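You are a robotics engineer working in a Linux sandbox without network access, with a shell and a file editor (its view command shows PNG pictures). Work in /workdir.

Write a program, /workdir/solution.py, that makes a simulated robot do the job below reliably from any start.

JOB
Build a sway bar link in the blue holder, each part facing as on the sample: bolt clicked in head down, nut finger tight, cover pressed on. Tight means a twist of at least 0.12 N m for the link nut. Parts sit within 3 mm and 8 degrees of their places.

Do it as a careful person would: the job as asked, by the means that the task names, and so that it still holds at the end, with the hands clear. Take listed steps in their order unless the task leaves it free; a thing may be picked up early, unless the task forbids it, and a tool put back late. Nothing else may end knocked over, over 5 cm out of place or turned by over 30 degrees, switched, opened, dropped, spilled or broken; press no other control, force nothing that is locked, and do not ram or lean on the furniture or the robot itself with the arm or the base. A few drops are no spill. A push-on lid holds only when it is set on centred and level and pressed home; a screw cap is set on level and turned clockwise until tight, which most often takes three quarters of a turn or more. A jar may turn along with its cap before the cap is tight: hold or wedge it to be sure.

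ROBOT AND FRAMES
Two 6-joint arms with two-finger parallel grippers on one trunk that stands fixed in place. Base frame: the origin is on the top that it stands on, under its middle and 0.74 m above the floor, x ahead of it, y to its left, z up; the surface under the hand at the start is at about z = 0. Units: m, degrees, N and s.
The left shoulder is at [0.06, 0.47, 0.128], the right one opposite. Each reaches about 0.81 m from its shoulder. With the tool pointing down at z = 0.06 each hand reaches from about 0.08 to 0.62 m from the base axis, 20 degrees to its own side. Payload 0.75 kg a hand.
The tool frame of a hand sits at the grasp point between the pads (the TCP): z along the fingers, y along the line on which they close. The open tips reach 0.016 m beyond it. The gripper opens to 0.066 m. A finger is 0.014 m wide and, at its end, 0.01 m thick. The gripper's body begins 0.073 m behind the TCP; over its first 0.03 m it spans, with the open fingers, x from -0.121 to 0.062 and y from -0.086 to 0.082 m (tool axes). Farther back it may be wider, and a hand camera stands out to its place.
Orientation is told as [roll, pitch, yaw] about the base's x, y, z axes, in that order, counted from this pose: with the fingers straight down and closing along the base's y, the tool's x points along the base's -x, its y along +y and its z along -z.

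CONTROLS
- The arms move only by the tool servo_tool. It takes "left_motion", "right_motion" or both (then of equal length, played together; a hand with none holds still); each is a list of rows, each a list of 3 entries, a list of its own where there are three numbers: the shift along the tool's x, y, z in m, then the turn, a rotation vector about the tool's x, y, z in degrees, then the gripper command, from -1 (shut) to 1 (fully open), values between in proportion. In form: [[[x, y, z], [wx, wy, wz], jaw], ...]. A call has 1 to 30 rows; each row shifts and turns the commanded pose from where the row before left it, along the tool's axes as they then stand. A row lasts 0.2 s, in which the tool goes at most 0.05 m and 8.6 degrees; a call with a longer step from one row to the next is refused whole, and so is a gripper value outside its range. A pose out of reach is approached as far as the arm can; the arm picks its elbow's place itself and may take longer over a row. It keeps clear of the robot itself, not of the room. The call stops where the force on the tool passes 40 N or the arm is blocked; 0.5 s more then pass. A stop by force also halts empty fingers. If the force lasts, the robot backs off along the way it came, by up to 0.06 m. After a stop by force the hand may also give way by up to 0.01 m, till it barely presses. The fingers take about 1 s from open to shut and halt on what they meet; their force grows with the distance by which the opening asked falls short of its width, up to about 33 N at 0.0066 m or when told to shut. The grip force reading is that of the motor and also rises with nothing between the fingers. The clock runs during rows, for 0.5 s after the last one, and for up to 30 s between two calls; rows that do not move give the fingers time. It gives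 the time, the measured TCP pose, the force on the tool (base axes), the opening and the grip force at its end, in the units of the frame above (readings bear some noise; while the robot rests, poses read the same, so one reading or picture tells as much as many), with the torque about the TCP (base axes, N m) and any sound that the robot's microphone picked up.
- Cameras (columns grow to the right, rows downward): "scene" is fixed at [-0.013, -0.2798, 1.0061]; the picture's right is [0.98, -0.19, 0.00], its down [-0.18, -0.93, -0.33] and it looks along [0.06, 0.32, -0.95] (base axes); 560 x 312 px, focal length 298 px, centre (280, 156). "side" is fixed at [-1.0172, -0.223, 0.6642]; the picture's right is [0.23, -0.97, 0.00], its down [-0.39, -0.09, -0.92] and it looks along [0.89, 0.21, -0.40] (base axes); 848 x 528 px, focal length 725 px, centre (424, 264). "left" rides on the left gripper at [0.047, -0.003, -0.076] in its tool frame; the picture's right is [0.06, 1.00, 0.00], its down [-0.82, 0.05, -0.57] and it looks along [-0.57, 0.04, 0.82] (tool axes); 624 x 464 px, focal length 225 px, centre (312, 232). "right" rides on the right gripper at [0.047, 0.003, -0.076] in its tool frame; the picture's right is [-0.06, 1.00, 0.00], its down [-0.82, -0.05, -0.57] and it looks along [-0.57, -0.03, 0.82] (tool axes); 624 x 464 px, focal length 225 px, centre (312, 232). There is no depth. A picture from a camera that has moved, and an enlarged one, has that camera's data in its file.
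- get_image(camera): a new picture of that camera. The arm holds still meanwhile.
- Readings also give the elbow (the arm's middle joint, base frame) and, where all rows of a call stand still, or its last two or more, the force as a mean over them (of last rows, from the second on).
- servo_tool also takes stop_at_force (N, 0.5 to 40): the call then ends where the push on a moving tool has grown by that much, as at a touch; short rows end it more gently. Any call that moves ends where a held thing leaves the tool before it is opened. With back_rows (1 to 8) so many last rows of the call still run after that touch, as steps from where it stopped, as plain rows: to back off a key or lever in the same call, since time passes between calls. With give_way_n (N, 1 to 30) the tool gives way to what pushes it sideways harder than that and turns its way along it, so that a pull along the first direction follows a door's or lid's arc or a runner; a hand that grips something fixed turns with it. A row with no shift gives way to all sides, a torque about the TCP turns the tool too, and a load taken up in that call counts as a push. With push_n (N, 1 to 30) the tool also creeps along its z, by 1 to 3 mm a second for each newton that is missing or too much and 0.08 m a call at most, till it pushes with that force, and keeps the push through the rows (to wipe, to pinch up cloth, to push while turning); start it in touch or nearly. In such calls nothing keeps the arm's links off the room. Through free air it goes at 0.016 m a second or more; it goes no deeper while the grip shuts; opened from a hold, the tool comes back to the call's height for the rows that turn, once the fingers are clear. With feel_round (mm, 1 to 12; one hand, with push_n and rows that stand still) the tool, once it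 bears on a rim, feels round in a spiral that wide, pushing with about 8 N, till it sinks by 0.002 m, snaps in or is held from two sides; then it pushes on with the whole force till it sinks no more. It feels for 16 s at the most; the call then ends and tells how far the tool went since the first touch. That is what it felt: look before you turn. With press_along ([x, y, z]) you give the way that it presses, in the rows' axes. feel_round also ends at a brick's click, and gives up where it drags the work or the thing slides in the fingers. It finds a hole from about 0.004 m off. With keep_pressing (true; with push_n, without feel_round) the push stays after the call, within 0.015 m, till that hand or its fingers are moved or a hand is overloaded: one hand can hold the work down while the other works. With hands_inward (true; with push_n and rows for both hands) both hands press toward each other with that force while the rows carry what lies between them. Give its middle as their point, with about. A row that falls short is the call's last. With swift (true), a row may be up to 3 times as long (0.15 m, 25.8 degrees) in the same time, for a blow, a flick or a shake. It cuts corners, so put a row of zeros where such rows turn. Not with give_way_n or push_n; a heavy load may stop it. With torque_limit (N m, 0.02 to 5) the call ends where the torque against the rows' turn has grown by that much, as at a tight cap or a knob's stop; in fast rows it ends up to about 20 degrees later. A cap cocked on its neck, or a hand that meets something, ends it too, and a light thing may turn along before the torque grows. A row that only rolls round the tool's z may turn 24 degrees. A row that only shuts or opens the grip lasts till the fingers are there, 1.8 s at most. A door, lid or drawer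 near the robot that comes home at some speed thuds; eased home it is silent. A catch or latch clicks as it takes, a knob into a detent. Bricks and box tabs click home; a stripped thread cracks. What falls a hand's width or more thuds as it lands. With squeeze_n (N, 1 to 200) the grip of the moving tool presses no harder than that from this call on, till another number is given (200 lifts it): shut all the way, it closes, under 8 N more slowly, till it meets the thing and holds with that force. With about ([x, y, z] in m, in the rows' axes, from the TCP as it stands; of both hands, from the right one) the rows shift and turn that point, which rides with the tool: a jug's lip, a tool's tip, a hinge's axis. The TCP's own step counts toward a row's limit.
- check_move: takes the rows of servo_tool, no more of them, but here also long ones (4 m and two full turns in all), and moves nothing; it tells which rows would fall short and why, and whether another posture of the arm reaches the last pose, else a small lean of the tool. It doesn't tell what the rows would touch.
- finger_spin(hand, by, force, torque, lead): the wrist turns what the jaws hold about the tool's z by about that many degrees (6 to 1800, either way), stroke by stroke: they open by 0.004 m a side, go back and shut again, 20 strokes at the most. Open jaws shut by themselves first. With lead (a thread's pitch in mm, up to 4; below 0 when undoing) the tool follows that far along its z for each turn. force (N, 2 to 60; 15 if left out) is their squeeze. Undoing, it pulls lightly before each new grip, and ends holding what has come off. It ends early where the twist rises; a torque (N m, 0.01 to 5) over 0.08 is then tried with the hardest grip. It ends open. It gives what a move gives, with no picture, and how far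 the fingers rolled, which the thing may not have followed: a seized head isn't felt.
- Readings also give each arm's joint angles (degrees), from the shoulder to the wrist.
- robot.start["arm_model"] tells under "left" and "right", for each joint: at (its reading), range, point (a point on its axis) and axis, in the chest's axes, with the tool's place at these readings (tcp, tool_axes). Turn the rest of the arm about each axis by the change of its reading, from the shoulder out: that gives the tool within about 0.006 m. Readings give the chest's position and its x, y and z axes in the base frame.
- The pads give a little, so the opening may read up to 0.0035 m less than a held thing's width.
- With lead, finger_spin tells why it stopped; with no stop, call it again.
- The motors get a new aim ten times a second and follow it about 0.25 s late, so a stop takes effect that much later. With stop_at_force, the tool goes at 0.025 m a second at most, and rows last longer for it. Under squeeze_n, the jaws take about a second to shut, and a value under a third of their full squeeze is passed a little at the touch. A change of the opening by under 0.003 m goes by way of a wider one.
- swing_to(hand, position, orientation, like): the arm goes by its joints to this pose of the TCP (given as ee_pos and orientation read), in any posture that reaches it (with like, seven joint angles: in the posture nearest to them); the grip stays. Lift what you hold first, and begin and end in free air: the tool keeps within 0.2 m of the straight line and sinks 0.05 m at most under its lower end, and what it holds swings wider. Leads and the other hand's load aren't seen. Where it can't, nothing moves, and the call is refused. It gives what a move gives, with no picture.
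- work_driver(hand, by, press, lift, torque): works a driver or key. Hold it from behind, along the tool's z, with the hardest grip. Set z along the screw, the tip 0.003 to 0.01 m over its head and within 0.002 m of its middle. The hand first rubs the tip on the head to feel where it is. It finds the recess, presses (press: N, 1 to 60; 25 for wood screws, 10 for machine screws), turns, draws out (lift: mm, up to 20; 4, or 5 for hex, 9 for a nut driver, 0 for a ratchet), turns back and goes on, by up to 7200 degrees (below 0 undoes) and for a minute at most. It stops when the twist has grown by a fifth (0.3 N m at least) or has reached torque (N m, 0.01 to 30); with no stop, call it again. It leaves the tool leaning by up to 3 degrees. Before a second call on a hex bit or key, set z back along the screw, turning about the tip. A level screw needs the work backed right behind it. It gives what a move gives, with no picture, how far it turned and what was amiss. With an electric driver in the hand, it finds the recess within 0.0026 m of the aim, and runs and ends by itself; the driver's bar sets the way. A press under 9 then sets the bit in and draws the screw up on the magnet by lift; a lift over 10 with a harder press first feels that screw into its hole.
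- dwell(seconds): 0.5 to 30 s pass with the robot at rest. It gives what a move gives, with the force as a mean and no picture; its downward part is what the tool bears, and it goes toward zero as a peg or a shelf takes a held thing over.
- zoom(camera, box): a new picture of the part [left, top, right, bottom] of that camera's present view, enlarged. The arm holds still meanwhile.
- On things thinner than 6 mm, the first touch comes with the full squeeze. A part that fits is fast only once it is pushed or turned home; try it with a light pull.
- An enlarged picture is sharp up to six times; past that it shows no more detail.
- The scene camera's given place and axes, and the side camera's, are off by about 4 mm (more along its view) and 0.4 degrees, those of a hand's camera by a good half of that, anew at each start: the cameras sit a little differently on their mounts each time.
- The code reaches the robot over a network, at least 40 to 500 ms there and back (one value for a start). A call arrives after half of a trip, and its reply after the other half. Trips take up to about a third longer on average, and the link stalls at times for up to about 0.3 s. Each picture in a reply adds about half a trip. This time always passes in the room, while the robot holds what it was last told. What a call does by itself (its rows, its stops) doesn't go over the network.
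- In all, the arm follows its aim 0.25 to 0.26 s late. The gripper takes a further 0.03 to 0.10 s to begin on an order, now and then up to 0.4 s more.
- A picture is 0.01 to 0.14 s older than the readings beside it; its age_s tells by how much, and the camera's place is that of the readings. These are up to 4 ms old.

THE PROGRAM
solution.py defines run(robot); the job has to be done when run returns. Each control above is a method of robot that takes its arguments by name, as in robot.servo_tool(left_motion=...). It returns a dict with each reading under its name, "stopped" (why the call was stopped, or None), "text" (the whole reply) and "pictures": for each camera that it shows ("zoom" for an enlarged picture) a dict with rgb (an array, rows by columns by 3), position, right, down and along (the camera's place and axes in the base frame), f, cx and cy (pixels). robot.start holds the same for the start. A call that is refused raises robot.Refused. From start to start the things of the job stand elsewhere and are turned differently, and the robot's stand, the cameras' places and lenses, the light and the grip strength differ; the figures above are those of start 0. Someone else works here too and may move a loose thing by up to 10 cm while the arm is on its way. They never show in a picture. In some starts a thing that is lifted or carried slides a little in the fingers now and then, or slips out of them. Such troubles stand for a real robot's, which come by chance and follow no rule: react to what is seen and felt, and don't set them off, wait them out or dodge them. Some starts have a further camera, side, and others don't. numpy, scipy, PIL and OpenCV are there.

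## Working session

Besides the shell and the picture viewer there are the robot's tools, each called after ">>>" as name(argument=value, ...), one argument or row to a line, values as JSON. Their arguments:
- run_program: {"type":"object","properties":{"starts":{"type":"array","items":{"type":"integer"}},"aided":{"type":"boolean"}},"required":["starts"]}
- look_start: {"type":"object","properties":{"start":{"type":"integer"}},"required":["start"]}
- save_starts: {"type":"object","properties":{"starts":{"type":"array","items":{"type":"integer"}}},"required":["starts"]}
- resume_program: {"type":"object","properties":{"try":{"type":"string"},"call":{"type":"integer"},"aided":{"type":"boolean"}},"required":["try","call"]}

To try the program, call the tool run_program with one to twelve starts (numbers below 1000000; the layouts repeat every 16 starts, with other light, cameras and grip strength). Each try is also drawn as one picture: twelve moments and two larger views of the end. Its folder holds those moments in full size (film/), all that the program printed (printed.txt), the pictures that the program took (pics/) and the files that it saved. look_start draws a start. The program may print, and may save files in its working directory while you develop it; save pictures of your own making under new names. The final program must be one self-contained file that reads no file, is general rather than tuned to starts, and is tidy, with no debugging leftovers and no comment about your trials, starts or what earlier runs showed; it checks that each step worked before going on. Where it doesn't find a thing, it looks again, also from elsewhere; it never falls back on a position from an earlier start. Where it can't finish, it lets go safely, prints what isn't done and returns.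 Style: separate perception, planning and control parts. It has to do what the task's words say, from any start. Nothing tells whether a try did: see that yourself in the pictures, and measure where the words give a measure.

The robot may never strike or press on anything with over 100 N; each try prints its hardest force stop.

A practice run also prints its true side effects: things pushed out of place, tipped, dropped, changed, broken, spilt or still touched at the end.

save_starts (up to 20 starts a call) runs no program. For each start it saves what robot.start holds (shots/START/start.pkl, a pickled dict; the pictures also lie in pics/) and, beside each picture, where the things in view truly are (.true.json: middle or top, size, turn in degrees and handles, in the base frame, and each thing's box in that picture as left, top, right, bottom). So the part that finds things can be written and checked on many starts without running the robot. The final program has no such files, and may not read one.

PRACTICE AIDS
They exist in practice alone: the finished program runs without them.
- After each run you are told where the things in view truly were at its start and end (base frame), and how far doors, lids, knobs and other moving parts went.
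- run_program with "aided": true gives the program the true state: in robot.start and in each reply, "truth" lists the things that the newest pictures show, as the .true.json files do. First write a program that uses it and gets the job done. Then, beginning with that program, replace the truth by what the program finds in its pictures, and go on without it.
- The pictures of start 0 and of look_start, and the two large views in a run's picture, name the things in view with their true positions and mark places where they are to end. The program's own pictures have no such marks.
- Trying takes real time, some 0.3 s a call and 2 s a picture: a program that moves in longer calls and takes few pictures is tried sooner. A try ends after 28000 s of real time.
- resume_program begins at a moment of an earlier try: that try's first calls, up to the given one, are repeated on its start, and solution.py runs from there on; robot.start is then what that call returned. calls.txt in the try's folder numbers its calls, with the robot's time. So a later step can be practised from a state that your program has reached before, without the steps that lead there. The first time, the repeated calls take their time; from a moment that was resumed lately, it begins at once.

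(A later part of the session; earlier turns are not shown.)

```bash
cd /workdir; cat src/j_plan.py src/h_space.py
```

```text
# ======================================================================
# Planning: the steps of the job
# ======================================================================

BOLT_TOP = 0.187


class Step:
    """A part's place on the link: the way that its axis faces and the height (mm) of its middle. Its mouth, so far
    up from its middle, meets what it goes into or onto at the height of the entry."""

    def __init__(self, kind, facing, height, entry=BOLT_TOP / MM, mouth=None):
        self.kind, self.facing, self.height, self.entry = kind, facing, height * MM, entry * MM
        self.mouth = -kind.half if mouth is None else mouth * MM

    def ups(self, pose):
        """The ends of a part at a pose that may point up on the link."""
        return [pose.axis, -pose.axis] if self.kind.two_ended else [self.facing * pose.axis]

    def up_in_hand(self, pose):
        return min(self.ups(pose), key=lambda up: up[2])

    def tilt(self, pose):
        return min(angle_between(up, UP) for up in self.ups(pose))

    def seat(self, holder):
        return Pose(holder.R @ (FLIPPED if self.facing < 0 else rot_z(30 * DEG)), holder.p + self.height * UP)


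STEPS = [Step(BOLT, 1, 105, entry=29),
         Step(WASHER, 1, 32.9), Step(BUSHING, 1, 41.2), Step(BUSHING, -1, 61.2), Step(WASHER, -1, 69.5, mouth=1.5),
         Step(SPACER, 1, 100.5),
         Step(WASHER, 1, 131.5), Step(BUSHING, 1, 139.8), Step(BUSHING, -1, 159.8), Step(WASHER, -1, 168.1, mouth=1.5),
         Step(NUT, 1, 175.6), Step(COVER, 1, 181, entry=179.6)]


# ======================================================================
# Planning: where the hands go
# ======================================================================

PARKED = {side: Pose(grip_axes(0), (0.27, SHOULDER[side][1], 0.28)) for side in SIDES}
YAWS = np.arange(-180, 180, 10) * DEG
HOVER = 45 * MM
PAD_X = 2 * MM
FLOORS = {"table", *FIXTURES}
HOLDS = {WASHER: (0, 6), BUSHING: (0, 7), SPACER: (-8, 8), BOLT: (70, 8), NUT: (0, 2.5), COVER: (0, 4)}
LEANS = [np.array(group) * DEG for group in ((10,), (0, 20, -15, 30, -30), (40, -40, 50, -50, 60, -60))]
TABLE_PITCHES = np.array([-35, 55]) * DEG


class Stuck(Exception):
    """A step of the job cannot be done as things stand."""


def other_side(side):
    return SIDES[side == "left"]


def waist_toward(side, point):
    way = point - SHOULDER[side]
    return float(np.arctan2(way[1], way[0]))


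def strain(q):
    """How awkward a posture is: with the wrist wound up or straight, or the arm stretched."""
    return (q[5] / 2.2) ** 2 + q[3] ** 2 + 0.3 / q[4] + 0.15 / (q[2] - 18 * DEG)


def lowest(balls):
    return float((balls[:, 2] - balls[:, 3]).min())


class Grasp:
    """How a hand takes a part: the fingertips reach by bite past a point that lies so far up the part's axis."""

    def __init__(self, side, part, up, R, clearance):
        self.side, self.part, self.up, self.R, self.clearance = side, part, up, R, clearance
        self.along, self.bite = (x * MM for x in HOLDS[part.kind])
        self.cost = np.inf

    @property
    def pinch(self):
        return np.array([0 if self.part.kind is NUT else PAD_X, 0, TIP_Z - self.bite])

    @property
    def tool(self):
        return Pose(self.R, self.part.pose.p + self.along * self.up - self.R @ self.pinch)

    @property
    def load(self):
        return Part(self.part.kind, self.tool.inv * self.part.pose, 0.0)

    @property
    def opening(self):
        return self.part.kind.width + 2 * self.clearance

    def backed(self, distance):
        return self.tool.moved(-distance * self.R[:, 2])

    def clear_floor(self, floor):
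        tips = self.tool([(x, y * self.opening / 2, TIP_Z) for x in (-3.5 * MM, 8 * MM) for y in (-1, 1)])
        self.bite -= max(0.0, floor + 1.8 * MM - tips[:, 2].min()) / max(-self.R[2, 2], 0.3)

    def rate(self, space):
        """If the way in is free, set a cost that grows as room gets scarce and the posture awkward."""
        if self.bite > 1.4 * MM and space.gap([self.backed(d) for d in (0, 8 * MM, 20 * MM, HOVER)]) > 0:
            tall = Space(space.side, [b for b in space.blocks if b.name not in FLOORS], space.balls)
            room = min(tall.gap([self.backed(d) for d in (0, 12 * MM)]), 14 * MM) + 0.8 * self.clearance
            self.cost = (20 * MM - room) / (5 * MM) + strain(space.reach(self.tool)) + 6 * abs(self.R[2, 1])


class Offer:
    """How a hand presents its load for a step: upright, with the tool turned by about yaw and the mouth at a place."""

    def __init__(self, load, step, holder, yaw):
        self.load, self.step, self.seat, self.yaw = load, step, step.seat(holder), yaw
        self.place, self.cost = holder.p + step.entry * UP, np.inf

    @property
    def mouth(self):
        return self.load.pose.p + self.step.mouth * self.step.up_in_hand(self.load.pose)

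    def tool(self, height=0.0):
        R = grip_axes(self.yaw)
        R = turn_onto(R @ self.step.up_in_hand(self.load.pose), UP) @ R
        if self.step.kind is BOLT:
            R = rot_z(wrap(self.seat.yaw - Pose(R @ self.load.pose.R).yaw, 60 * DEG)) @ R
        return Pose(R, self.place + height * UP - R @ self.mouth)


class Planner:
    def __init__(self, scene, hands):
        self.scene, self.hands = scene, hands

    def balls(self, width, load=None):
        return np.vstack([gripper_balls(width)] + ([load.balls] if load else []))

    def space(self, side, width=None, load=None, but=(), alone=True):
        """The room of an arm whose fingers are so far apart and hold the load; alone, as if the other were parked."""
        far = self.hands[other_side(side)]
        q = joints_for(far.side, PARKED[far.side]) if alone else far.true_joints
        tool = tool_at(far.side, q)
        arm = [Cloud(placed(self.balls(far.width, far.load), tool), 5 * MM, "other hand"),
               Cloud(arm_balls(far.side, q, tool.p - HAND_LENGTH * tool.axis), 10 * MM, "other arm")]
        width = self.hands[side].width if width is None else width
        return Space(side, self.scene.blocks(but) + arm, self.balls(width, load))

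    def route(self, hand, goal, berth=20 * MM, but=()):
        space = self.space(hand.side, max(hand.width, hand.opening), hand.load, but, alone=False)
        target = space.reach(goal)
        path = None if target is None else space.route(hand.true_joints, target, berth)
        if path is None:
            raise Stuck(f"the {hand.side} arm finds no free way")
        return path

    def lookout(self, side, point, turn, pitch, distance, berth):
        """A pose from which the hand's camera sees a point, turned about so far from the arm's own way."""
        space, poses = self.space(side, FULL_WIDTH), []
        for change in np.array([0, 15, -15, 30, -30, 50, -50, 70, -70]) * DEG:
            R = grip_axes(waist_toward(side, point) + turn + change, pitch)
            for back, more in ((0.03, 0), (0.0, 0), (0.06, 0), (0.03, 0.04), (0.03, -0.03), (0.1, 0), (0.0, 0.08)):
                poses.append(Pose(R, point - back * unit(flat(point - SHOULDER[side])) - R[:, 2] * (distance + more)))
        return next((pose for pose in poses if space.gap([pose]) > berth), None)

    def choose(self, step):
        """The waiting part that is best turned for a step."""
        def cost(part):
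            tilt = step.tilt(part.pose)
            return tilt + 0.4 * part.misses + (0.3 * np.sign(tilt - 1) if part.peg else 0)
        return min(self.scene.waiting(step.kind), key=cost, default=None)

    def grasps(self, side, part, up, leans):
        """The free ways to grasp a part; up is the end of its axis that the tool comes from, but for the lean."""
        kind, found = part.kind, []
        level, turns = rot_z(np.arctan2(up[1], up[0])) @ rot_y(angle_between(up, UP)), YAWS
        if kind is NUT:
            level, turns = turn_onto(part.pose.axis, up) @ part.pose.R, np.arange(-150, 180, 60) * DEG
        floor = self.scene.floor(part.pose.p)
        floor += np.clip(lowest(part.balls) - floor, 0, 2 * MM)
        for clearance in (7 * MM, 4 * MM):
            space = self.space(side, kind.width + 2 * clearance, but=[part])
            space.blocks = [b for b in space.blocks if norm(b.pose.p - part.pose.p) < b.reach + 0.5]
            for R in (level @ grip_axes(turn, lean) for lean in leans for turn in turns):
                if R[2, 2] < -0.45 and abs(R[2, 1]) < 0.45:
                    found.append(Grasp(side, part, up, R, clearance))
                    found[-1].clear_floor(floor)
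                    found[-1].rate(space)
        return sorted((grasp for grasp in found if grasp.cost < np.inf), key=lambda grasp: grasp.cost)

    def offer(self, side, load, step):
        """The easiest way for an arm to present a load, if there is one."""
        space = self.space(side, load.kind.width + 10 * MM)
        offers = [Offer(load, step, self.scene.fixture("holder"), yaw) for yaw in YAWS]
        for offer in offers:
            gap = space.gap([offer.tool(height) for height in (-8 * MM, 0, 10 * MM)])
            if gap > 0:
                offer.cost = strain(space.reach(offer.tool(5 * MM))) + max(0.0, 1 - gap / 0.02)
        best = min(offers, key=lambda offer: offer.cost)
        return best if best.cost < np.inf else None

    def direct_grasp(self, part, step):
        """The best grasp with which a part can be mounted without being set down again."""
        rated = []
        for leans in [(0,)] if part.kind is NUT else LEANS:
            for side, up, lean in product(SIDES, step.ups(part.pose), leans):
                for grasp in self.grasps(side, part, up, [lean])[:1]:
                    offer = self.offer(side, grasp.load, step)
                    if offer:
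                        rated.append((grasp.cost + offer.cost + abs(lean - 10 * DEG) + self.idle(side), grasp))
            if rated and min(cost for cost, _ in rated) < 4:
                break
        return min(rated, key=lambda pair: pair[0])[1] if rated else None

    def idle(self, side):
        return 0.3 * (norm(self.hands[side].pose.p - PARKED[side].p) < 0.05)

    def turning_grasp(self, part, step):
        """The best grasp for setting a part down again, turned as far as can be toward the step's facing."""
        def cost(grasp):
            up = step.up_in_hand(grasp.load.pose)
            left = min(angle_between(grip_axes(0, pitch) @ up, UP) for pitch in np.linspace(*TABLE_PITCHES, 19))
            return grasp.cost + left / (4 * DEG)
        leans = np.array([0, 15, -15, 25, -25, 35, -35, 45, -45, 55, -55, 75, -75, 90, -90]) * DEG
        return min((grasp for side in SIDES for up in (part.pose.axis, -part.pose.axis) if up[2] > -0.5
                    for grasp in self.grasps(side, part, up, leans)), key=cost, default=None)

    def free_spots(self):
        """Places on the table with much room around them, the roomiest first."""
        spots = np.array([(x, y, 0.02) for x in np.arange(-0.04, 0.33, 0.02) for y in np.arange(-0.34, 0.35, 0.02)])
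        room = np.min([block.distance(spots) for block in self.scene.blocks()[1:]], axis=0)
        chosen = []
        for k in np.argsort(-np.minimum(room, 0.09) + 0.03 * np.linalg.norm(spots - (0.18, 0, 0), axis=1)):
            if room[k] > 0.035 and self.scene.on_table(spots[k], 0.06) and all(norm(spots[k] - s) > 0.05 for s in chosen):
                chosen.append(spots[k])
        return [flat(spot) for spot in chosen]

    def settings(self, hand, step):
        """Tool poses that set the load down on a free spot, those that leave it best turned for the step first."""
        load, space = hand.load, self.space(hand.side, hand.width + 12 * MM)
        up, spots = step.up_in_hand(load.pose), self.free_spots()
        for pitch in sorted(np.arange(-50, 81, 5) * DEG, key=lambda a: angle_between(grip_axes(0, a) @ up, UP)):
            tilted = Pose(grip_axes(0, pitch))
            rest = 1 * MM - lowest(placed(load.balls, tilted))
            height = max(rest, 3 * MM - lowest(placed(space.balls, tilted)))
            for spot in spots if height - rest < (30 if load.kind is WASHER else 4) * MM else []:
                tools = [Pose(R, spot + height * UP - flat(R @ load.pose.p)) for R in (grip_axes(a, pitch) for a in YAWS[::2])]
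                tools = [tool for tool in tools if space.gap([tool, tool.moved(0.04 * UP)]) > 2 * MM]
                yield from sorted(tools, key=lambda tool: strain(space.reach(tool)))[:6:2]

    def setting(self, hand, step):
        """A pose for setting the load down, if possible one from which it can be mounted with the next grasp."""
        tools = list(islice(self.settings(hand, step), 8))
        for tool in tools:
            if self.direct_grasp(Part(hand.load.kind, tool * hand.load.pose, 0.0), step):
                return tool
        if not tools:
            raise Stuck(f"there is no room to set the {hand.load.kind.name} down")
        return tools[0]

    def tip_lookout(self, hand, offer, lens):
        """A pose close to an offer's from which the camera sees the bolt's tip past the load."""
        space, wrist = self.space(hand.side, load=hand.load), Pose(None, (0, 0, -HAND_LENGTH))
        end = Pose(None, flat(offer.place) + (BOLT_TOP - BOLT_END.high[2]) * UP)
        hiders, rated = [hidden_by(hand.load.kind.shape, hand.pose * hand.load.pose)], []
        clear = BOLT_TOP - offer.step.entry + offer.step.mouth + offer.step.kind.half
        for height, swing in product(np.array([7, 14, 24, 36]) * MM, np.array([0, 3, 5, 7, 9, 12, -5]) * DEG):
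            tool = offer.tool(clear + height) * wrist * Pose(rot_y(-swing)) * wrist.inv
            if space.gap([tool.toward(offer.tool(clear + 7 * MM), share) for share in (0, 0.3, 0.6)]) > 4 * MM:
                pose = hand.pose * tool.inv * end
                seen = len(visible_edges(lens, BOLT_END, pose, hiders)[0])
                whole = len(BOLT_END.edges(pose.inv(lens.pose.p), BOLT_END.size / 25)[0])
                rated.append((min(seen / whole, 0.95) - norm(tool.p - offer.tool().p) / 0.1, tool))
        if not rated:
            raise Stuck("the hand's camera cannot be brought to see the bolt's tip")
        return max(rated, key=lambda pair: pair[0])[1]

    def deepest(self, hand, offer):
        """How far below the entry the hand can follow its load down the bolt."""
        space = self.space(hand.side, hand.width)
        wide = self.space(hand.side, hand.width + 12 * MM)
        full = offer.step.entry - offer.step.height - offer.step.mouth - 5 * MM
        depth = min(8 * MM, full)
        while depth < full and min(s.gap([offer.tool(-depth - 7 * MM)]) for s in (space, wide)) > 1 * MM:
            depth += 3 * MM
        return depth


# ======================================================================
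# Planning: free space, and routes through it
# ======================================================================

class Block:
    """A box, or with two half sizes (radius, half length) a cylinder, that is kept clear of by a berth."""

    def __init__(self, pose, half, berth=0.0, name=""):
        self.pose, self.half, self.berth, self.name = pose, np.array(half, float), berth, name
        self.reach = norm(self.half) + berth

    def distance(self, points):
        q = np.abs((points - self.pose.p) @ self.pose.R)
        if len(self.half) == 2:
            q = np.stack([np.hypot(q[..., 0], q[..., 1]), q[..., 2]], -1)
        q = q - self.half
        return np.linalg.norm(np.maximum(q, 0), axis=-1) + np.minimum(q.max(-1), 0) - self.berth


class Cloud:
    """Balls (x, y, z, radius) that are kept clear of like a block."""

    def __init__(self, balls, berth, name):
        self.balls, self.berth, self.name = balls, berth, name
        self.pose = Pose(None, balls[:, :3].mean(0))
        self.reach = (np.linalg.norm(balls[:, :3] - self.pose.p, axis=1) + balls[:, 3]).max() + berth

    def distance(self, points):
        return (cdist(points, self.balls[:, :3]) - self.balls[:, 3]).min(1) - self.berth


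def column(at, radius, low, high, berth=0.0, name=""):
    return Block(Pose(None, (at[0], at[1], (low + high) / 2)), (radius, (high - low) / 2), berth, name)


ROBOT_BLOCKS = [Block(Pose(rot_y(-20 * DEG), (-0.103, 0, 0.377)), (0.017, 0.3), 4 * MM, "pole"),
                column((0, 0), 0.05, 0, 0.05, 2 * MM, "pole foot"), column((0, 0), 0.042, 0, 0.085, 2 * MM, "pole mount"),
                column((0, 0), 0.03, 0, 0.112, 2 * MM, "pole socket")]
for shoulder in SHOULDER.values():
    ROBOT_BLOCKS += [column(shoulder, 0.062, 0, 0.16, 4 * MM, "turret"),
                     column(shoulder, 0.105, 0, 0.02, 0, "arm foot"),
                     Block(Pose(None, (shoulder[0] - 0.13, shoulder[1], 0.035)), (0.07, 0.05, 0.035), 4 * MM, "arm box")]
OUTSKIRTS = [Block(Pose(None, (x, y, 0.13)), (0.1, 0.25, 0.14), name="outskirts")
             for x, y in ((0.56, -0.2), (0.56, 0.2), (0.51, -0.67), (-0.36, -0.2), (-0.36, 0.2))]
TABLE = Block(Pose(None, (0, 0, -0.5)), (2, 2, 0.5), name="table")


def finger_balls():
    """Balls (x, y, z, radius) that fill a shut gripper's finger on the +y side."""
    balls = []
    for h in (1, 3, 6, 10, 15, 21, 28, 36, 46, 58, 72):
        inner, outer = 0.07 * h, min(2.2 + 0.42 * h, 31)
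        r = (outer - inner) / 2
        low, high = max(-3.2 - 0.4 * h, -29) + r, min(8 + 0.3 * h, 29) - r
        balls += [(x, inner + r, 16.7 - h, r) for x in np.linspace(low, high, 3)]
    return np.array(balls) * MM


FINGER_BALLS = finger_balls()
BODY_BALLS = np.array([(x, y, -86, 17) for x in (-8, 8) for y in range(-70, 71, 20)]
                      + [(51, 0, -82, 13), (34, 0, -90, 12), (-96, 0, -102, 26), (-78, 0, -115, 26), (-45, 0, -122, 22)]
                      + [(0, 0, z, 30) for z in (-125, -160, -200)]) * MM


def gripper_balls(width):
    finger = FINGER_BALLS + [0, width / 2, 0, 0]
    return np.vstack([finger, finger * [1, -1, 1, 1], BODY_BALLS])


def part_balls(kind, pose):
    """Balls that fill a part."""
    if kind is BOLT:
        balls = [(0, 0, z, 5) for z in range(-72, 80, 8)] + [(*heading(k)[:2] * 6, -78.8, 3.2) for k in np.arange(6) * 60 * DEG]
    else:
        radius, half = kind.radius / MM, kind.half / MM
        r = min(0.6 * radius, half)
        balls = [(*heading(a)[:2] * (radius - r), z, r) for a in np.arange(8) * 45 * DEG
                 for z in np.unique(np.linspace(r - half, half - r, int(half / r) + 1))]
    return placed(np.array(balls) * MM, pose)


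def placed(balls, pose):
    return np.c_[pose(balls[:, :3]), balls[:, 3]]


def arm_balls(side, q, wrist):
    elbow, share = elbow_at(side, q), np.linspace(0, 1, 8)[:, None]
    links = np.vstack([wrist + share * (elbow - wrist), elbow + 0.6 * share[1::2] * (SHOULDER[side] - elbow)])
    return np.c_[links, np.full(len(links), 0.036)]


class Space:
    """The room that one arm has, with the balls that its hand and what it holds fill."""

    def __init__(self, side, blocks, balls):
        self.side, self.blocks, self.balls = side, blocks, balls

    def gaps(self, tools, joints=None):
        """For each tool pose the least distance to a block."""
        balls = np.array([placed(self.balls, tool) for tool in tools])
        if joints is not None:
            arms = [arm_balls(self.side, q, tool.p - HAND_LENGTH * tool.axis) for q, tool in zip(joints, tools)]
            balls = np.concatenate([balls, arms], 1)
        centres, radii = balls[..., :3], balls[..., 3]
        least = np.full(len(tools), 0.05)
        for block in self.blocks:
            near = np.linalg.norm(centres - block.pose.p, axis=-1) < block.reach + radii + 0.05
            if near.any():
                np.minimum.at(least, near.nonzero()[0], block.distance(centres[near]) - radii[near])
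        return least

    def gap(self, tools):
        """The least distance along some tool poses; below zero where the arm cannot take one of them."""
        joints = [self.reach(tool) for tool in tools]
        return -1.0 if any(q is None for q in joints) else float(self.gaps(tools, joints).min())

    def reach(self, tool):
        q = joints_for(self.side, tool)
        usable = q is not None and (q > SAFE_LOW).all() and (q < SAFE_HIGH).all()
        return q if usable else None

    def passable(self, a, b, wanted):
        steps = int(stride(a, b) / (8 * MM)) + 2
        joints = np.linspace(a, b, steps)
        return all((self.gaps([tool_at(self.side, q) for q in part], part) >= wanted(part)).all()
                   for part in (joints[::5], joints))

    def route(self, start, goal, berth=20 * MM):
        """Joint waypoints from start to goal that keep the berth, but for as near as the two ends lie."""
        ends = np.array([start, goal])
        end_gaps = self.gaps([tool_at(self.side, q) for q in ends], ends)

        def wanted(joints):
            away = np.array([stride(joints, end) for end in ends])
            return np.minimum(berth, (end_gaps[:, None] - 1.5 * MM + 0.1 * away).min(0))

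        def free(a, b):
            return self.passable(a, b, wanted)

        if free(start, goal):
            return [start, goal]
        path = self.grow_trees(start, goal, free)
        return path and shortened(path, free)

    def grow_trees(self, start, goal, free):
        chance = np.random.default_rng(0)
        trees = [[[start]], [[goal]]]
        for turn in range(500):
            mine, other = trees[turn % 2], trees[1 - turn % 2]
            aim = self.sample(chance, start, goal, min(1.0, 0.3 + turn / 80))
            if aim is None:
                continue
            branch = min(mine, key=lambda path: stride(path[-1], aim))
            share = min(1.0, chance.choice([0.04, 0.1, 0.3]) / max(stride(branch[-1], aim), 1e-9))
            aim = branch[-1] + share * (aim - branch[-1])
            if free(branch[-1], aim):
                mine.append(branch + [aim])
                for far in sorted(other, key=lambda path: stride(path[-1], aim))[:2]:
                    if free(aim, far[-1]):
                        path = mine[-1] + far[::-1]
                        return path[::-1] if turn % 2 else path
        return None

    def sample(self, chance, start, goal, width):
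        """A posture with the tool over the work area, somewhere about the way from start to goal."""
        tool = tool_at(self.side, start + chance.uniform(-0.1, 1.1) * (goal - start))
        point = np.clip(tool.p + width * chance.normal(size=3) * [0.12, 0.12, 0.05] + 0.05 * UP,
                        (-0.15, -0.45, 0.06), (0.36, 0.45, 0.33))
        upright = turn_onto(tool.axis, unit(tool.axis - chance.uniform(0, 2) * UP)) @ tool.R
        return self.reach(Pose(rot_z(width * chance.normal() * 60 * DEG) @ upright, point))


SAFE_LOW = np.maximum(JOINT_LOW + 7 * DEG, np.array([-180, -180, 24, -100, 15, -180]) * DEG)
SAFE_HIGH = JOINT_HIGH - np.array([7, 5, 5, 75, 5, 7]) * DEG
LEVERS = np.array([0.45, 0.45, 0.35, 0.2, 0.2, 0.12])


def stride(a, b):
    """About how far (m) the hand's parts move between two postures."""
    return np.linalg.norm((a - b) * LEVERS, axis=-1)


def shortened(path, free):
    for _ in range(2):
        dense = [path[0]] + [a + share * (b - a) for a, b in zip(path, path[1:]) for share in (0.33, 0.67, 1)]
        path, k = [dense[0]], 0
        while k < len(dense) - 1:
            k = next((j for j in range(len(dense) - 1, k + 1, -1) if free(dense[k], dense[j])), k + 1)
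            path.append(dense[k])
        path.reverse()
    return path
```

```bash
cd /workdir; cat src/l_rig.py src/m_skills.py
```

```text
# ======================================================================
# Control: moving about and looking
# ======================================================================

WORK_AREA = np.array([(x, y, z) for x in (-0.15, 0.40) for y in (-0.42, 0.42) for z in (0, 0.05)])
SEARCH_PLACES = [(0.2, -0.1), (0.2, -0.3), (0.0, -0.22), (0.2, 0.1), (0.2, 0.3), (0.0, 0.22)]
CALIBRATION_LOOKS = [(None, 0, 0, 0.28), (None, 80, 0, 0.23), (None, -80, 0, 0.23), (None, 0, -20, 0.24),
                     (None, 0, 35, 0.22), ("holder", -50, 0, 0.2), ("holder", 60, 0, 0.12)]


class Rig:
    """The robot with what it knows: it moves its hands clear of things, and looks."""

    def __init__(self, robot):
        self.link = Link(robot)
        self.calibration = Calibration(robot.start)
        self.hands = {side: Hand(self.link, side, self.calibration) for side in SIDES}
        self.eyes = Eyes(self.link, self.calibration, self.hands)
        self.scene = Scene(self.calibration)
        self.planner = Planner(self.scene, self.hands)

    def travel(self, hand, goal, berth=20 * MM, but=()):
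        self.park(self.hands[other_side(hand.side)])
        hand.follow(self.planner.route(hand, goal, berth, but))

    def park(self, hand):
        if norm(hand.pose.p - PARKED[hand.side].p) > 0.05:
            hand.follow(self.planner.route(hand, PARKED[hand.side]))
            hand.anchor()

    def draw_back(self):
        """Take both hands up and out of the scene camera's view, before anything is known of the table."""
        for side, hand in self.hands.items():
            tucked = joints_for(side, Pose(grip_axes(hand.q[0]), flat(SHOULDER[side]) + 0.33 * heading(hand.q[0]) + 0.3 * UP))
            hand.follow([hand.true_joints, tucked, joints_for(side, PARKED[side])])
            hand.anchor()

    def hiders(self, hand=None, but=()):
        """Tests for what the parts and the hand's load hide."""
        things = [(part.kind.shape, part.pose) for part in self.scene.stack + self.scene.parts if part not in but]
        if hand and hand.load and hand.load not in but:
            things.append((hand.load.kind.shape, hand.pose * hand.load.pose))
        return [hidden_by(*thing) for thing in things]

    def look_at(self, point, pitch, distance, turn=0.0):
        """Bring a hand's camera to see a point from close by, and return that hand."""
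        def cost(side):
            return norm(flat(point - SHOULDER[side])) + 0.3 * self.planner.idle(side) + bool(self.hands[side].load)
        for side in sorted(SIDES, key=cost):
            pose = self.planner.lookout(side, point, turn, pitch, distance, 15 * MM)
            if pose:
                hand = self.hands[side]
                if not hand.load:
                    hand.set_opening(FULL_WIDTH)
                self.travel(hand, pose, 15 * MM)
                return hand
        raise Stuck("neither hand's camera can be brought to the place")

    def sight_fingertips(self, hand):
        """Learn how the camera sits on the hand."""
        shape = fingertips(FULL_WIDTH)
        view = self.eyes.at(hand.side, corners(shape, hand.pose), 12 * MM)
        view.blind[:] = False
        tool = self.calibration.tool(hand.side, view.q)
        fit = locate(view, shape, tool, spread(8 * MM, 0.05 * DEG, 0.5 * DEG, view.pose.axis), 8 * MM,
                     shakes=depth_shakes(view, tool, 0.015))
        note('tips', hand.side, round(fit.score, 2))
        return fit.score > 0.4 and self.calibration.learn(view, fit)

    def sight_fixture(self, hand, name):
        """Learn from a fixture where the hand truly is."""
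        shape, pose = FIXTURES[name], self.scene.fixture(name)
        doubt = self.calibration.doubt(self.eyes.lens(hand.side), name)
        view = self.eyes.at(hand.side, corners(shape, pose), 2.5 * doubt + 4 * MM)
        view.blind |= silhouette(view, POLE, Pose())
        hiders = self.hiders(hand) if doubt < 3 * MM else ()
        shakes = depth_shakes(view, pose) + (turn_shakes(2.5 * DEG) + depth_shakes(view, pose) if doubt > 3 * MM else [])
        fit = locate(view, shape, pose, spread(30 * MM, 5 * DEG), 3 * doubt + 3 * MM, hiders, shakes=shakes)
        taken = fit.score > 0.35 and self.calibration.learn(view, fit, name)
        note('fixture', hand.side, name, 'doubt %.1f score %.2f' % (doubt / MM, fit.score), taken, self.calibration.last[0], self.calibration.last[1] * np.repeat([1000, 1 / DEG], 3))
        return taken

    def calibrate(self, hand):
        side = hand.side
        self.sight_fingertips(hand)
        board = min(self.scene.fixtures - {"holder"}, key=lambda name: norm(self.scene.fixture(name).p - SHOULDER[side]))
        for k, (name, turn, pitch, distance) in enumerate(CALIBRATION_LOOKS):
            name, berth = name or board, (25 if k == 0 else 20) * MM
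            pose = self.planner.lookout(side, self.scene.fixture(name).p, turn * DEG, pitch * DEG, distance, berth)
            if pose:
                self.travel(hand, pose, berth)
                self.sight_fixture(hand, name)
                if k == 2:
                    self.sight_fingertips(hand)

    def overview(self):
        for hand in self.hands.values():
            self.park(hand)
        return self.eyes.mosaic("scene", WORK_AREA, 0.75 * MM)

    def get_bearings(self):
        """Find the fixtures, learn from them where the hands truly are, and find the parts."""
        self.draw_back()
        view = self.overview()
        self.scene.note_fixtures(view)
        self.scene.note_surroundings(view)
        self.scene.expect_pegged_parts()
        for hand in self.hands.values():
            self.calibrate(hand)
        self.scene.expect_pegged_parts()
        self.scene.note_parts(self.calibration.adopt(view))
        self.search()

    def search(self):
        """Look with the hands' cameras for the parts that are still missing."""
        for x, y in SEARCH_PLACES:
            kinds = [kind for kind in KINDS if self.scene.lacks(kind)]
            if kinds:
                note('search', [k.name for k in kinds], x, y)
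                hand = self.look_at(np.array([x, y, 0]), -10 * DEG, 0.2)
                around = [(x + dx, y + dy, 0) for dx in (-0.15, 0.15) for dy in (-0.15, 0.15)]
                self.scene.note_parts(self.eyes.mosaic(hand.side, np.array(around), 0.65 * MM), kinds)

    def survey(self):
        self.scene.note_parts(self.overview())
        self.search()


# ======================================================================
# Control: taking parts and setting them down
# ======================================================================

FOUND = 0.3


class Handling:
    """Picks parts up, keeps track of them in the hand, and sets them down."""

    def __init__(self, rig):
        self.rig, self.scene, self.eyes, self.planner = rig, rig.scene, rig.eyes, rig.planner

    def missed(self, part):
        part.misses += 1
        part.examined = part.peg is not None
        if part.peg is None or part.misses > 1:
            self.scene.forget(part)
        return Stuck(f"a {part.kind.name} is not where it was seen")

    def examine(self, part):
        """Tell from close by how a loose part lies."""
        hand = self.rig.look_at(part.pose.p, 10 * DEG, 0.04 + part.kind.half, 50 * DEG * part.misses)
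        view = self.eyes.at(hand.side, corners(part.kind.shape, part.pose), 15 * MM)
        fit = self.scene.study(view, part)
        note('examined', part.kind.name, part.pose.p * 1000, part.pose.axis, '->', fit.pose.p * 1000, fit.pose.axis, [(round(f.score, 2), round(angle_between(f.pose.axis, UP) / DEG)) for f in best_fit.all])
        if fit.score < FOUND:
            raise self.missed(part)
        part.pose, part.doubt, part.examined = fit.pose, 1.5 * MM, True

    def refit(self, hand, grasp, reach):
        """Fit the part of a grasp in an enlarged picture, near where it is believed to be."""
        part = grasp.part
        kind = part.kind
        shape, target = (BOLT_END, part.pose * BOLT_TIP) if kind is BOLT else (kind.shape, part.pose)
        view = self.eyes.at(hand.side, corners(shape, target), reach + 3 * MM)
        prior = spread((5 * MM, 5 * MM, 1.5 * MM), (1 if kind is BOLT else 4) * DEG, 20 * DEG, target.axis)
        starts = [target * Pose(rot_z(a * DEG)) for a in ((0, 20, -20) if kind is NUT else (0,))]
        fit = best_of(locate(view, shape, start, prior, reach, keep=2) for start in starts)
        pose = fit.pose * target.inv * part.pose
        note('refit', kind.name, round(fit.score, 2), pose.minus(part.pose) * np.repeat([1000, 1 / DEG], 3), pose.p * 1000)
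        if fit.score < FOUND:
            raise self.missed(part)
        if kind is NUT:
            grasp.R = rot_z(wrap(pose.minus(part.pose)[5], 60 * DEG)) @ grasp.R
        part.pose = pose

    def take(self, grasp):
        hand, part = self.rig.hands[grasp.side], grasp.part
        note('TAKE', part.kind.name, part.peg, grasp.side, 'cost %.1f clearance %.0f bite %.1f' % (grasp.cost, grasp.clearance / MM, grasp.bite / MM), 'axis', grasp.R[:, 2])
        hand.set_opening(grasp.opening)
        self.rig.travel(hand, grasp.backed(HOVER))
        self.refit(hand, grasp, 8 * MM)
        above = grasp.bite + 4 * MM + min(part.kind.half - grasp.along, 12 * MM)
        hand.slide(grasp.backed(above))
        self.refit(hand, grasp, 3 * MM)
        hand.settle(grasp.backed(above), grasp.pinch, 1.2 * MM)
        hand.slide(grasp.tool)
        hand.settle(grasp.tool, grasp.pinch, 0.8 * MM, 0.8 * MM)
        hand.open(0, rest=4)
        note('gripped', round(hand.width * 1000, 1), hand.pose.inv(grasp.tool.p) * 1000)
        if not -4 * MM < hand.width - part.kind.width < 3.5 * MM:
            hand.open(grasp.opening)
            raise self.missed(part)
        hand.load = Part(part.kind, hand.pose.inv * part.pose, 0.0)
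        hand.load.pose.p[1] = 0
        self.scene.forget(part)
        hand.slide(hand.pose.moved(35 * MM * UP))
        self.check_load(hand)

    def check_load(self, hand):
        """Find how the load lies in the fingers."""
        load, kind = hand.load, hand.load.kind
        if hand.width < kind.width - 5 * MM:
            raise Stuck(f"the {kind.name} has slipped out of the fingers")
        shape, end = (BOLT_END, BOLT_TIP) if kind is BOLT else (kind.shape, Pose())
        view = self.eyes.at(hand.side, corners(shape, hand.pose * load.pose * end), 6 * MM)
        tool = self.rig.calibration.tool(hand.side, view.q)
        fit = fit_held(view, shape, tool * load.pose * end)
        if kind is BOLT and fit.score > FOUND:
            note('   end', round(fit.score, 2), tool.inv(fit.pose.p) * 1000)
            pose = Pose((tool * load.pose).R, fit.pose.p) * end.inv
            view = self.eyes.at(hand.side, pose([(0, 0, -0.079)]), 20 * MM)
            load.pose, tool = tool.inv * pose, self.rig.calibration.tool(hand.side, view.q)
            fit = fit_head(view, tool * load.pose, 8 * MM)
        new = tool.inv * fit.pose
        note('load', round(fit.score, 2), new.minus(load.pose) * np.repeat([1000, 1 / DEG], 3), new.p * 1000, new.axis / DEG)
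        if fit.score < FOUND:
            raise Stuck(f"the {kind.name} is not seen in the fingers")
        load.pose = new

    def let_go(self, hand):
        hand.open(hand.width + 12 * MM)
        hand.load = None

    def set_down(self, hand, step):
        tool, load = self.planner.setting(hand, step), hand.load
        note('SET DOWN', tool.p * 1000, 'axis', tool.axis, 'tilt', step.tilt(tool * load.pose) / DEG)
        self.rig.travel(hand, tool.moved(0.035 * UP), 12 * MM)
        hand.slide(tool.moved(3 * MM * UP))
        hand.settle(tool, load.pose.p, 3 * MM, 1 * MM)
        pose = hand.pose * load.pose
        self.let_go(hand)
        self.scene.parts.append(Part(load.kind, pose, 5 * MM))
        hand.slide(hand.pose.moved(0.04 * UP))

    def fetch(self, step):
        """Take a part for a step, turning it over first if need be; returns the hand's offer of it."""
        for _ in range(12):
            hand = next((hand for hand in self.rig.hands.values() if hand.load), None)
            part = self.planner.choose(step)
            if hand:
                offer = self.planner.offer(hand.side, hand.load, step)
                if offer:
                    return hand, offer
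                self.set_down(hand, step)
            elif part is None:
                raise Stuck(f"no {step.kind.name} is found")
            elif not part.examined:
                self.examine(part)
            else:
                grasp = self.planner.direct_grasp(part, step) or self.planner.turning_grasp(part, step)
                if grasp is None:
                    part.misses, part.examined = part.misses + 1, False
                    raise Stuck(f"neither hand can get at a {part.kind.name}")
                self.take(grasp)
        raise Stuck(f"the {step.kind.name} could not be turned the right way up")


# ======================================================================
# Control: building the link
# ======================================================================

SEEK = [0.35 * MM * np.sqrt(max(k - 2, 0)) * heading(2.4 * k) for k in range(14)]


class Builder:
    """Puts the parts in their places on the link, and checks that they are there."""

    def __init__(self, rig):
        self.rig, self.scene, self.eyes, self.planner = rig, rig.scene, rig.eyes, rig.planner
        self.handling = Handling(rig)

    def sight_tip(self, hand, offer):
        """Aim an offer at the bolt's tip as the hand's own camera sees it."""
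        self.rig.travel(hand, self.planner.tip_lookout(hand, offer, self.eyes.lens(hand.side)), 10 * MM)
        self.handling.check_load(hand)
        end = Pose(None, flat(offer.place) + (BOLT_TOP - BOLT_END.high[2]) * UP)
        view = self.eyes.at(hand.side, corners(BOLT_END, end), 6 * MM)
        fit = locate(view, BOLT_END, end, spread((3 * MM, 3 * MM, 1.5 * MM), 1 * DEG, 20 * DEG), 5 * MM,
                     self.rig.hiders(hand, self.scene.stack[:1]), keep=3)
        tip = fit.pose(BOLT_END.high[2] * UP)
        note('tip', round(fit.score, 2), fit.count, (tip - offer.seat.p) * 1000 + offer.seat.p[2] * 1000 * UP, 'ray', unit(tip - view.pose.p))
        if fit.score < FOUND:
            raise Stuck("the bolt's tip is not seen")
        offer.place = tip + (offer.step.entry - BOLT_TOP) * UP

    def sight_pocket(self, hand, offer):
        """Aim an offer at the holder's pocket as the hand's own camera sees it."""
        self.rig.travel(hand, offer.tool(12 * MM), 8 * MM)
        self.rig.sight_fixture(hand, "holder")
        self.handling.check_load(hand)
        holder = self.scene.fixture("holder")
        offer.seat, offer.place = offer.step.seat(holder), holder.p + offer.step.entry * UP
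        view = self.eyes.at(hand.side, [offer.place], 20 * MM)  #D
        fit = fit_edges(view, HOLDER, holder, spread((1 * MM, 1 * MM, 0.1 * MM), 0.1 * DEG, 0.3 * DEG), hiders=self.rig.hiders(hand))  #D
        note('boss', round(fit.score, 2), fit.count, (fit.pose.p - holder.p) * 1000)

    def depth(self, hand, offer):
        return offer.place[2] - hand.pose(offer.mouth)[2]

    def hover(self, hand, offer, shift=0.0):
        """Hold the load just over its entry, where the shoulder alone will lower it in."""
        goal = hand.raised(offer.tool().moved(shift), 4 * MM, offer.mouth)
        if norm(goal(offer.mouth) - hand.pose(offer.mouth)) > 6 * MM:
            hand.slide(hand.raised(goal, 3 * MM, offer.mouth))
        hand.settle(goal, offer.mouth, 0.4 * MM, 1.5 * MM)

    def enter(self, hand, offer, is_in):
        """Lower the load until it has gone in; where it bears on the rim, lift it and try again."""
        for shift in SEEK:
            self.hover(hand, offer, shift)
            hand.sink(10 * MM - self.depth(hand, offer), offer.mouth)
            note('sunk', (hand.pose(offer.mouth) - offer.place) * 1000)
            for press in (7, 10, 13):
                if self.depth(hand, offer) > 2 * MM and not is_in():
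                    hand.sink(press * MM, offer.mouth)
                    note('pressed', (hand.pose(offer.mouth) - offer.place) * 1000)
            if is_in():
                return
            hand.sink(-4 * MM - self.depth(hand, offer), offer.mouth)
            self.handling.check_load(hand)
        raise Stuck(f"the {offer.step.kind.name} does not go in")

    def release(self, hand, offer, height):
        self.handling.let_go(hand)
        self.scene.stack.append(Part(offer.step.kind, offer.seat, 0.0))
        hand.slide(offer.tool(height))

    def in_place(self, step):
        """Whether a picture shows the step's part in its place and facing the right way."""
        seat = step.seat(self.scene.fixture("holder"))
        hand = self.rig.look_at(seat.p, 25 * DEG, 0.1)
        view = self.eyes.at(hand.side, corners(step.kind.shape, seat), 8 * MM)
        fit = locate(view, step.kind.shape, seat, spread(2 * MM, 3 * DEG, 20 * DEG), 5 * MM, self.rig.hiders(hand, self.scene.stack[len(self.scene.stack) - 1:]), keep=2)
        note('SEATED', step.kind.name, round(fit.score, 2), (fit.pose.p - seat.p) * 1000, fit.pose.axis / DEG)
        return fit.score > FOUND

    def clicked(self):
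        return [sound for sound in self.rig.link.sounds if sound in ("snap", "pop")][-1:] == ["snap"]

    def seat_bolt(self, hand, offer):
        self.sight_pocket(hand, offer)
        self.enter(hand, offer, self.clicked)
        self.release(hand, offer, 25 * MM)

    def thread_on(self, hand, offer):
        self.sight_tip(hand, offer)
        deepest = self.planner.deepest(hand, offer)
        self.enter(hand, offer, lambda: self.depth(hand, offer) > 4.5 * MM)
        while deepest - self.depth(hand, offer) > 4 * MM:
            depth = self.depth(hand, offer)
            hand.slide(offer.tool(-min(deepest, depth + 25 * MM)), free=False)
            note('down', (hand.pose(offer.mouth) - offer.place) * 1000)
            if self.depth(hand, offer) < depth + 2 * MM:
                break
        self.release(hand, offer, 8 * MM)

    def mount(self, step):
        hand, offer = self.handling.fetch(step)
        note('OFFER', hand.side, 'cost %.1f' % offer.cost, joints_for(hand.side, offer.tool()) / DEG)
        checkpoint(self.rig, 'held ' + step.kind.name)  #D
        {BOLT: self.seat_bolt}.get(step.kind, self.thread_on)(hand, offer)
        if step.kind is not BOLT:
            self.in_place(step)
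```

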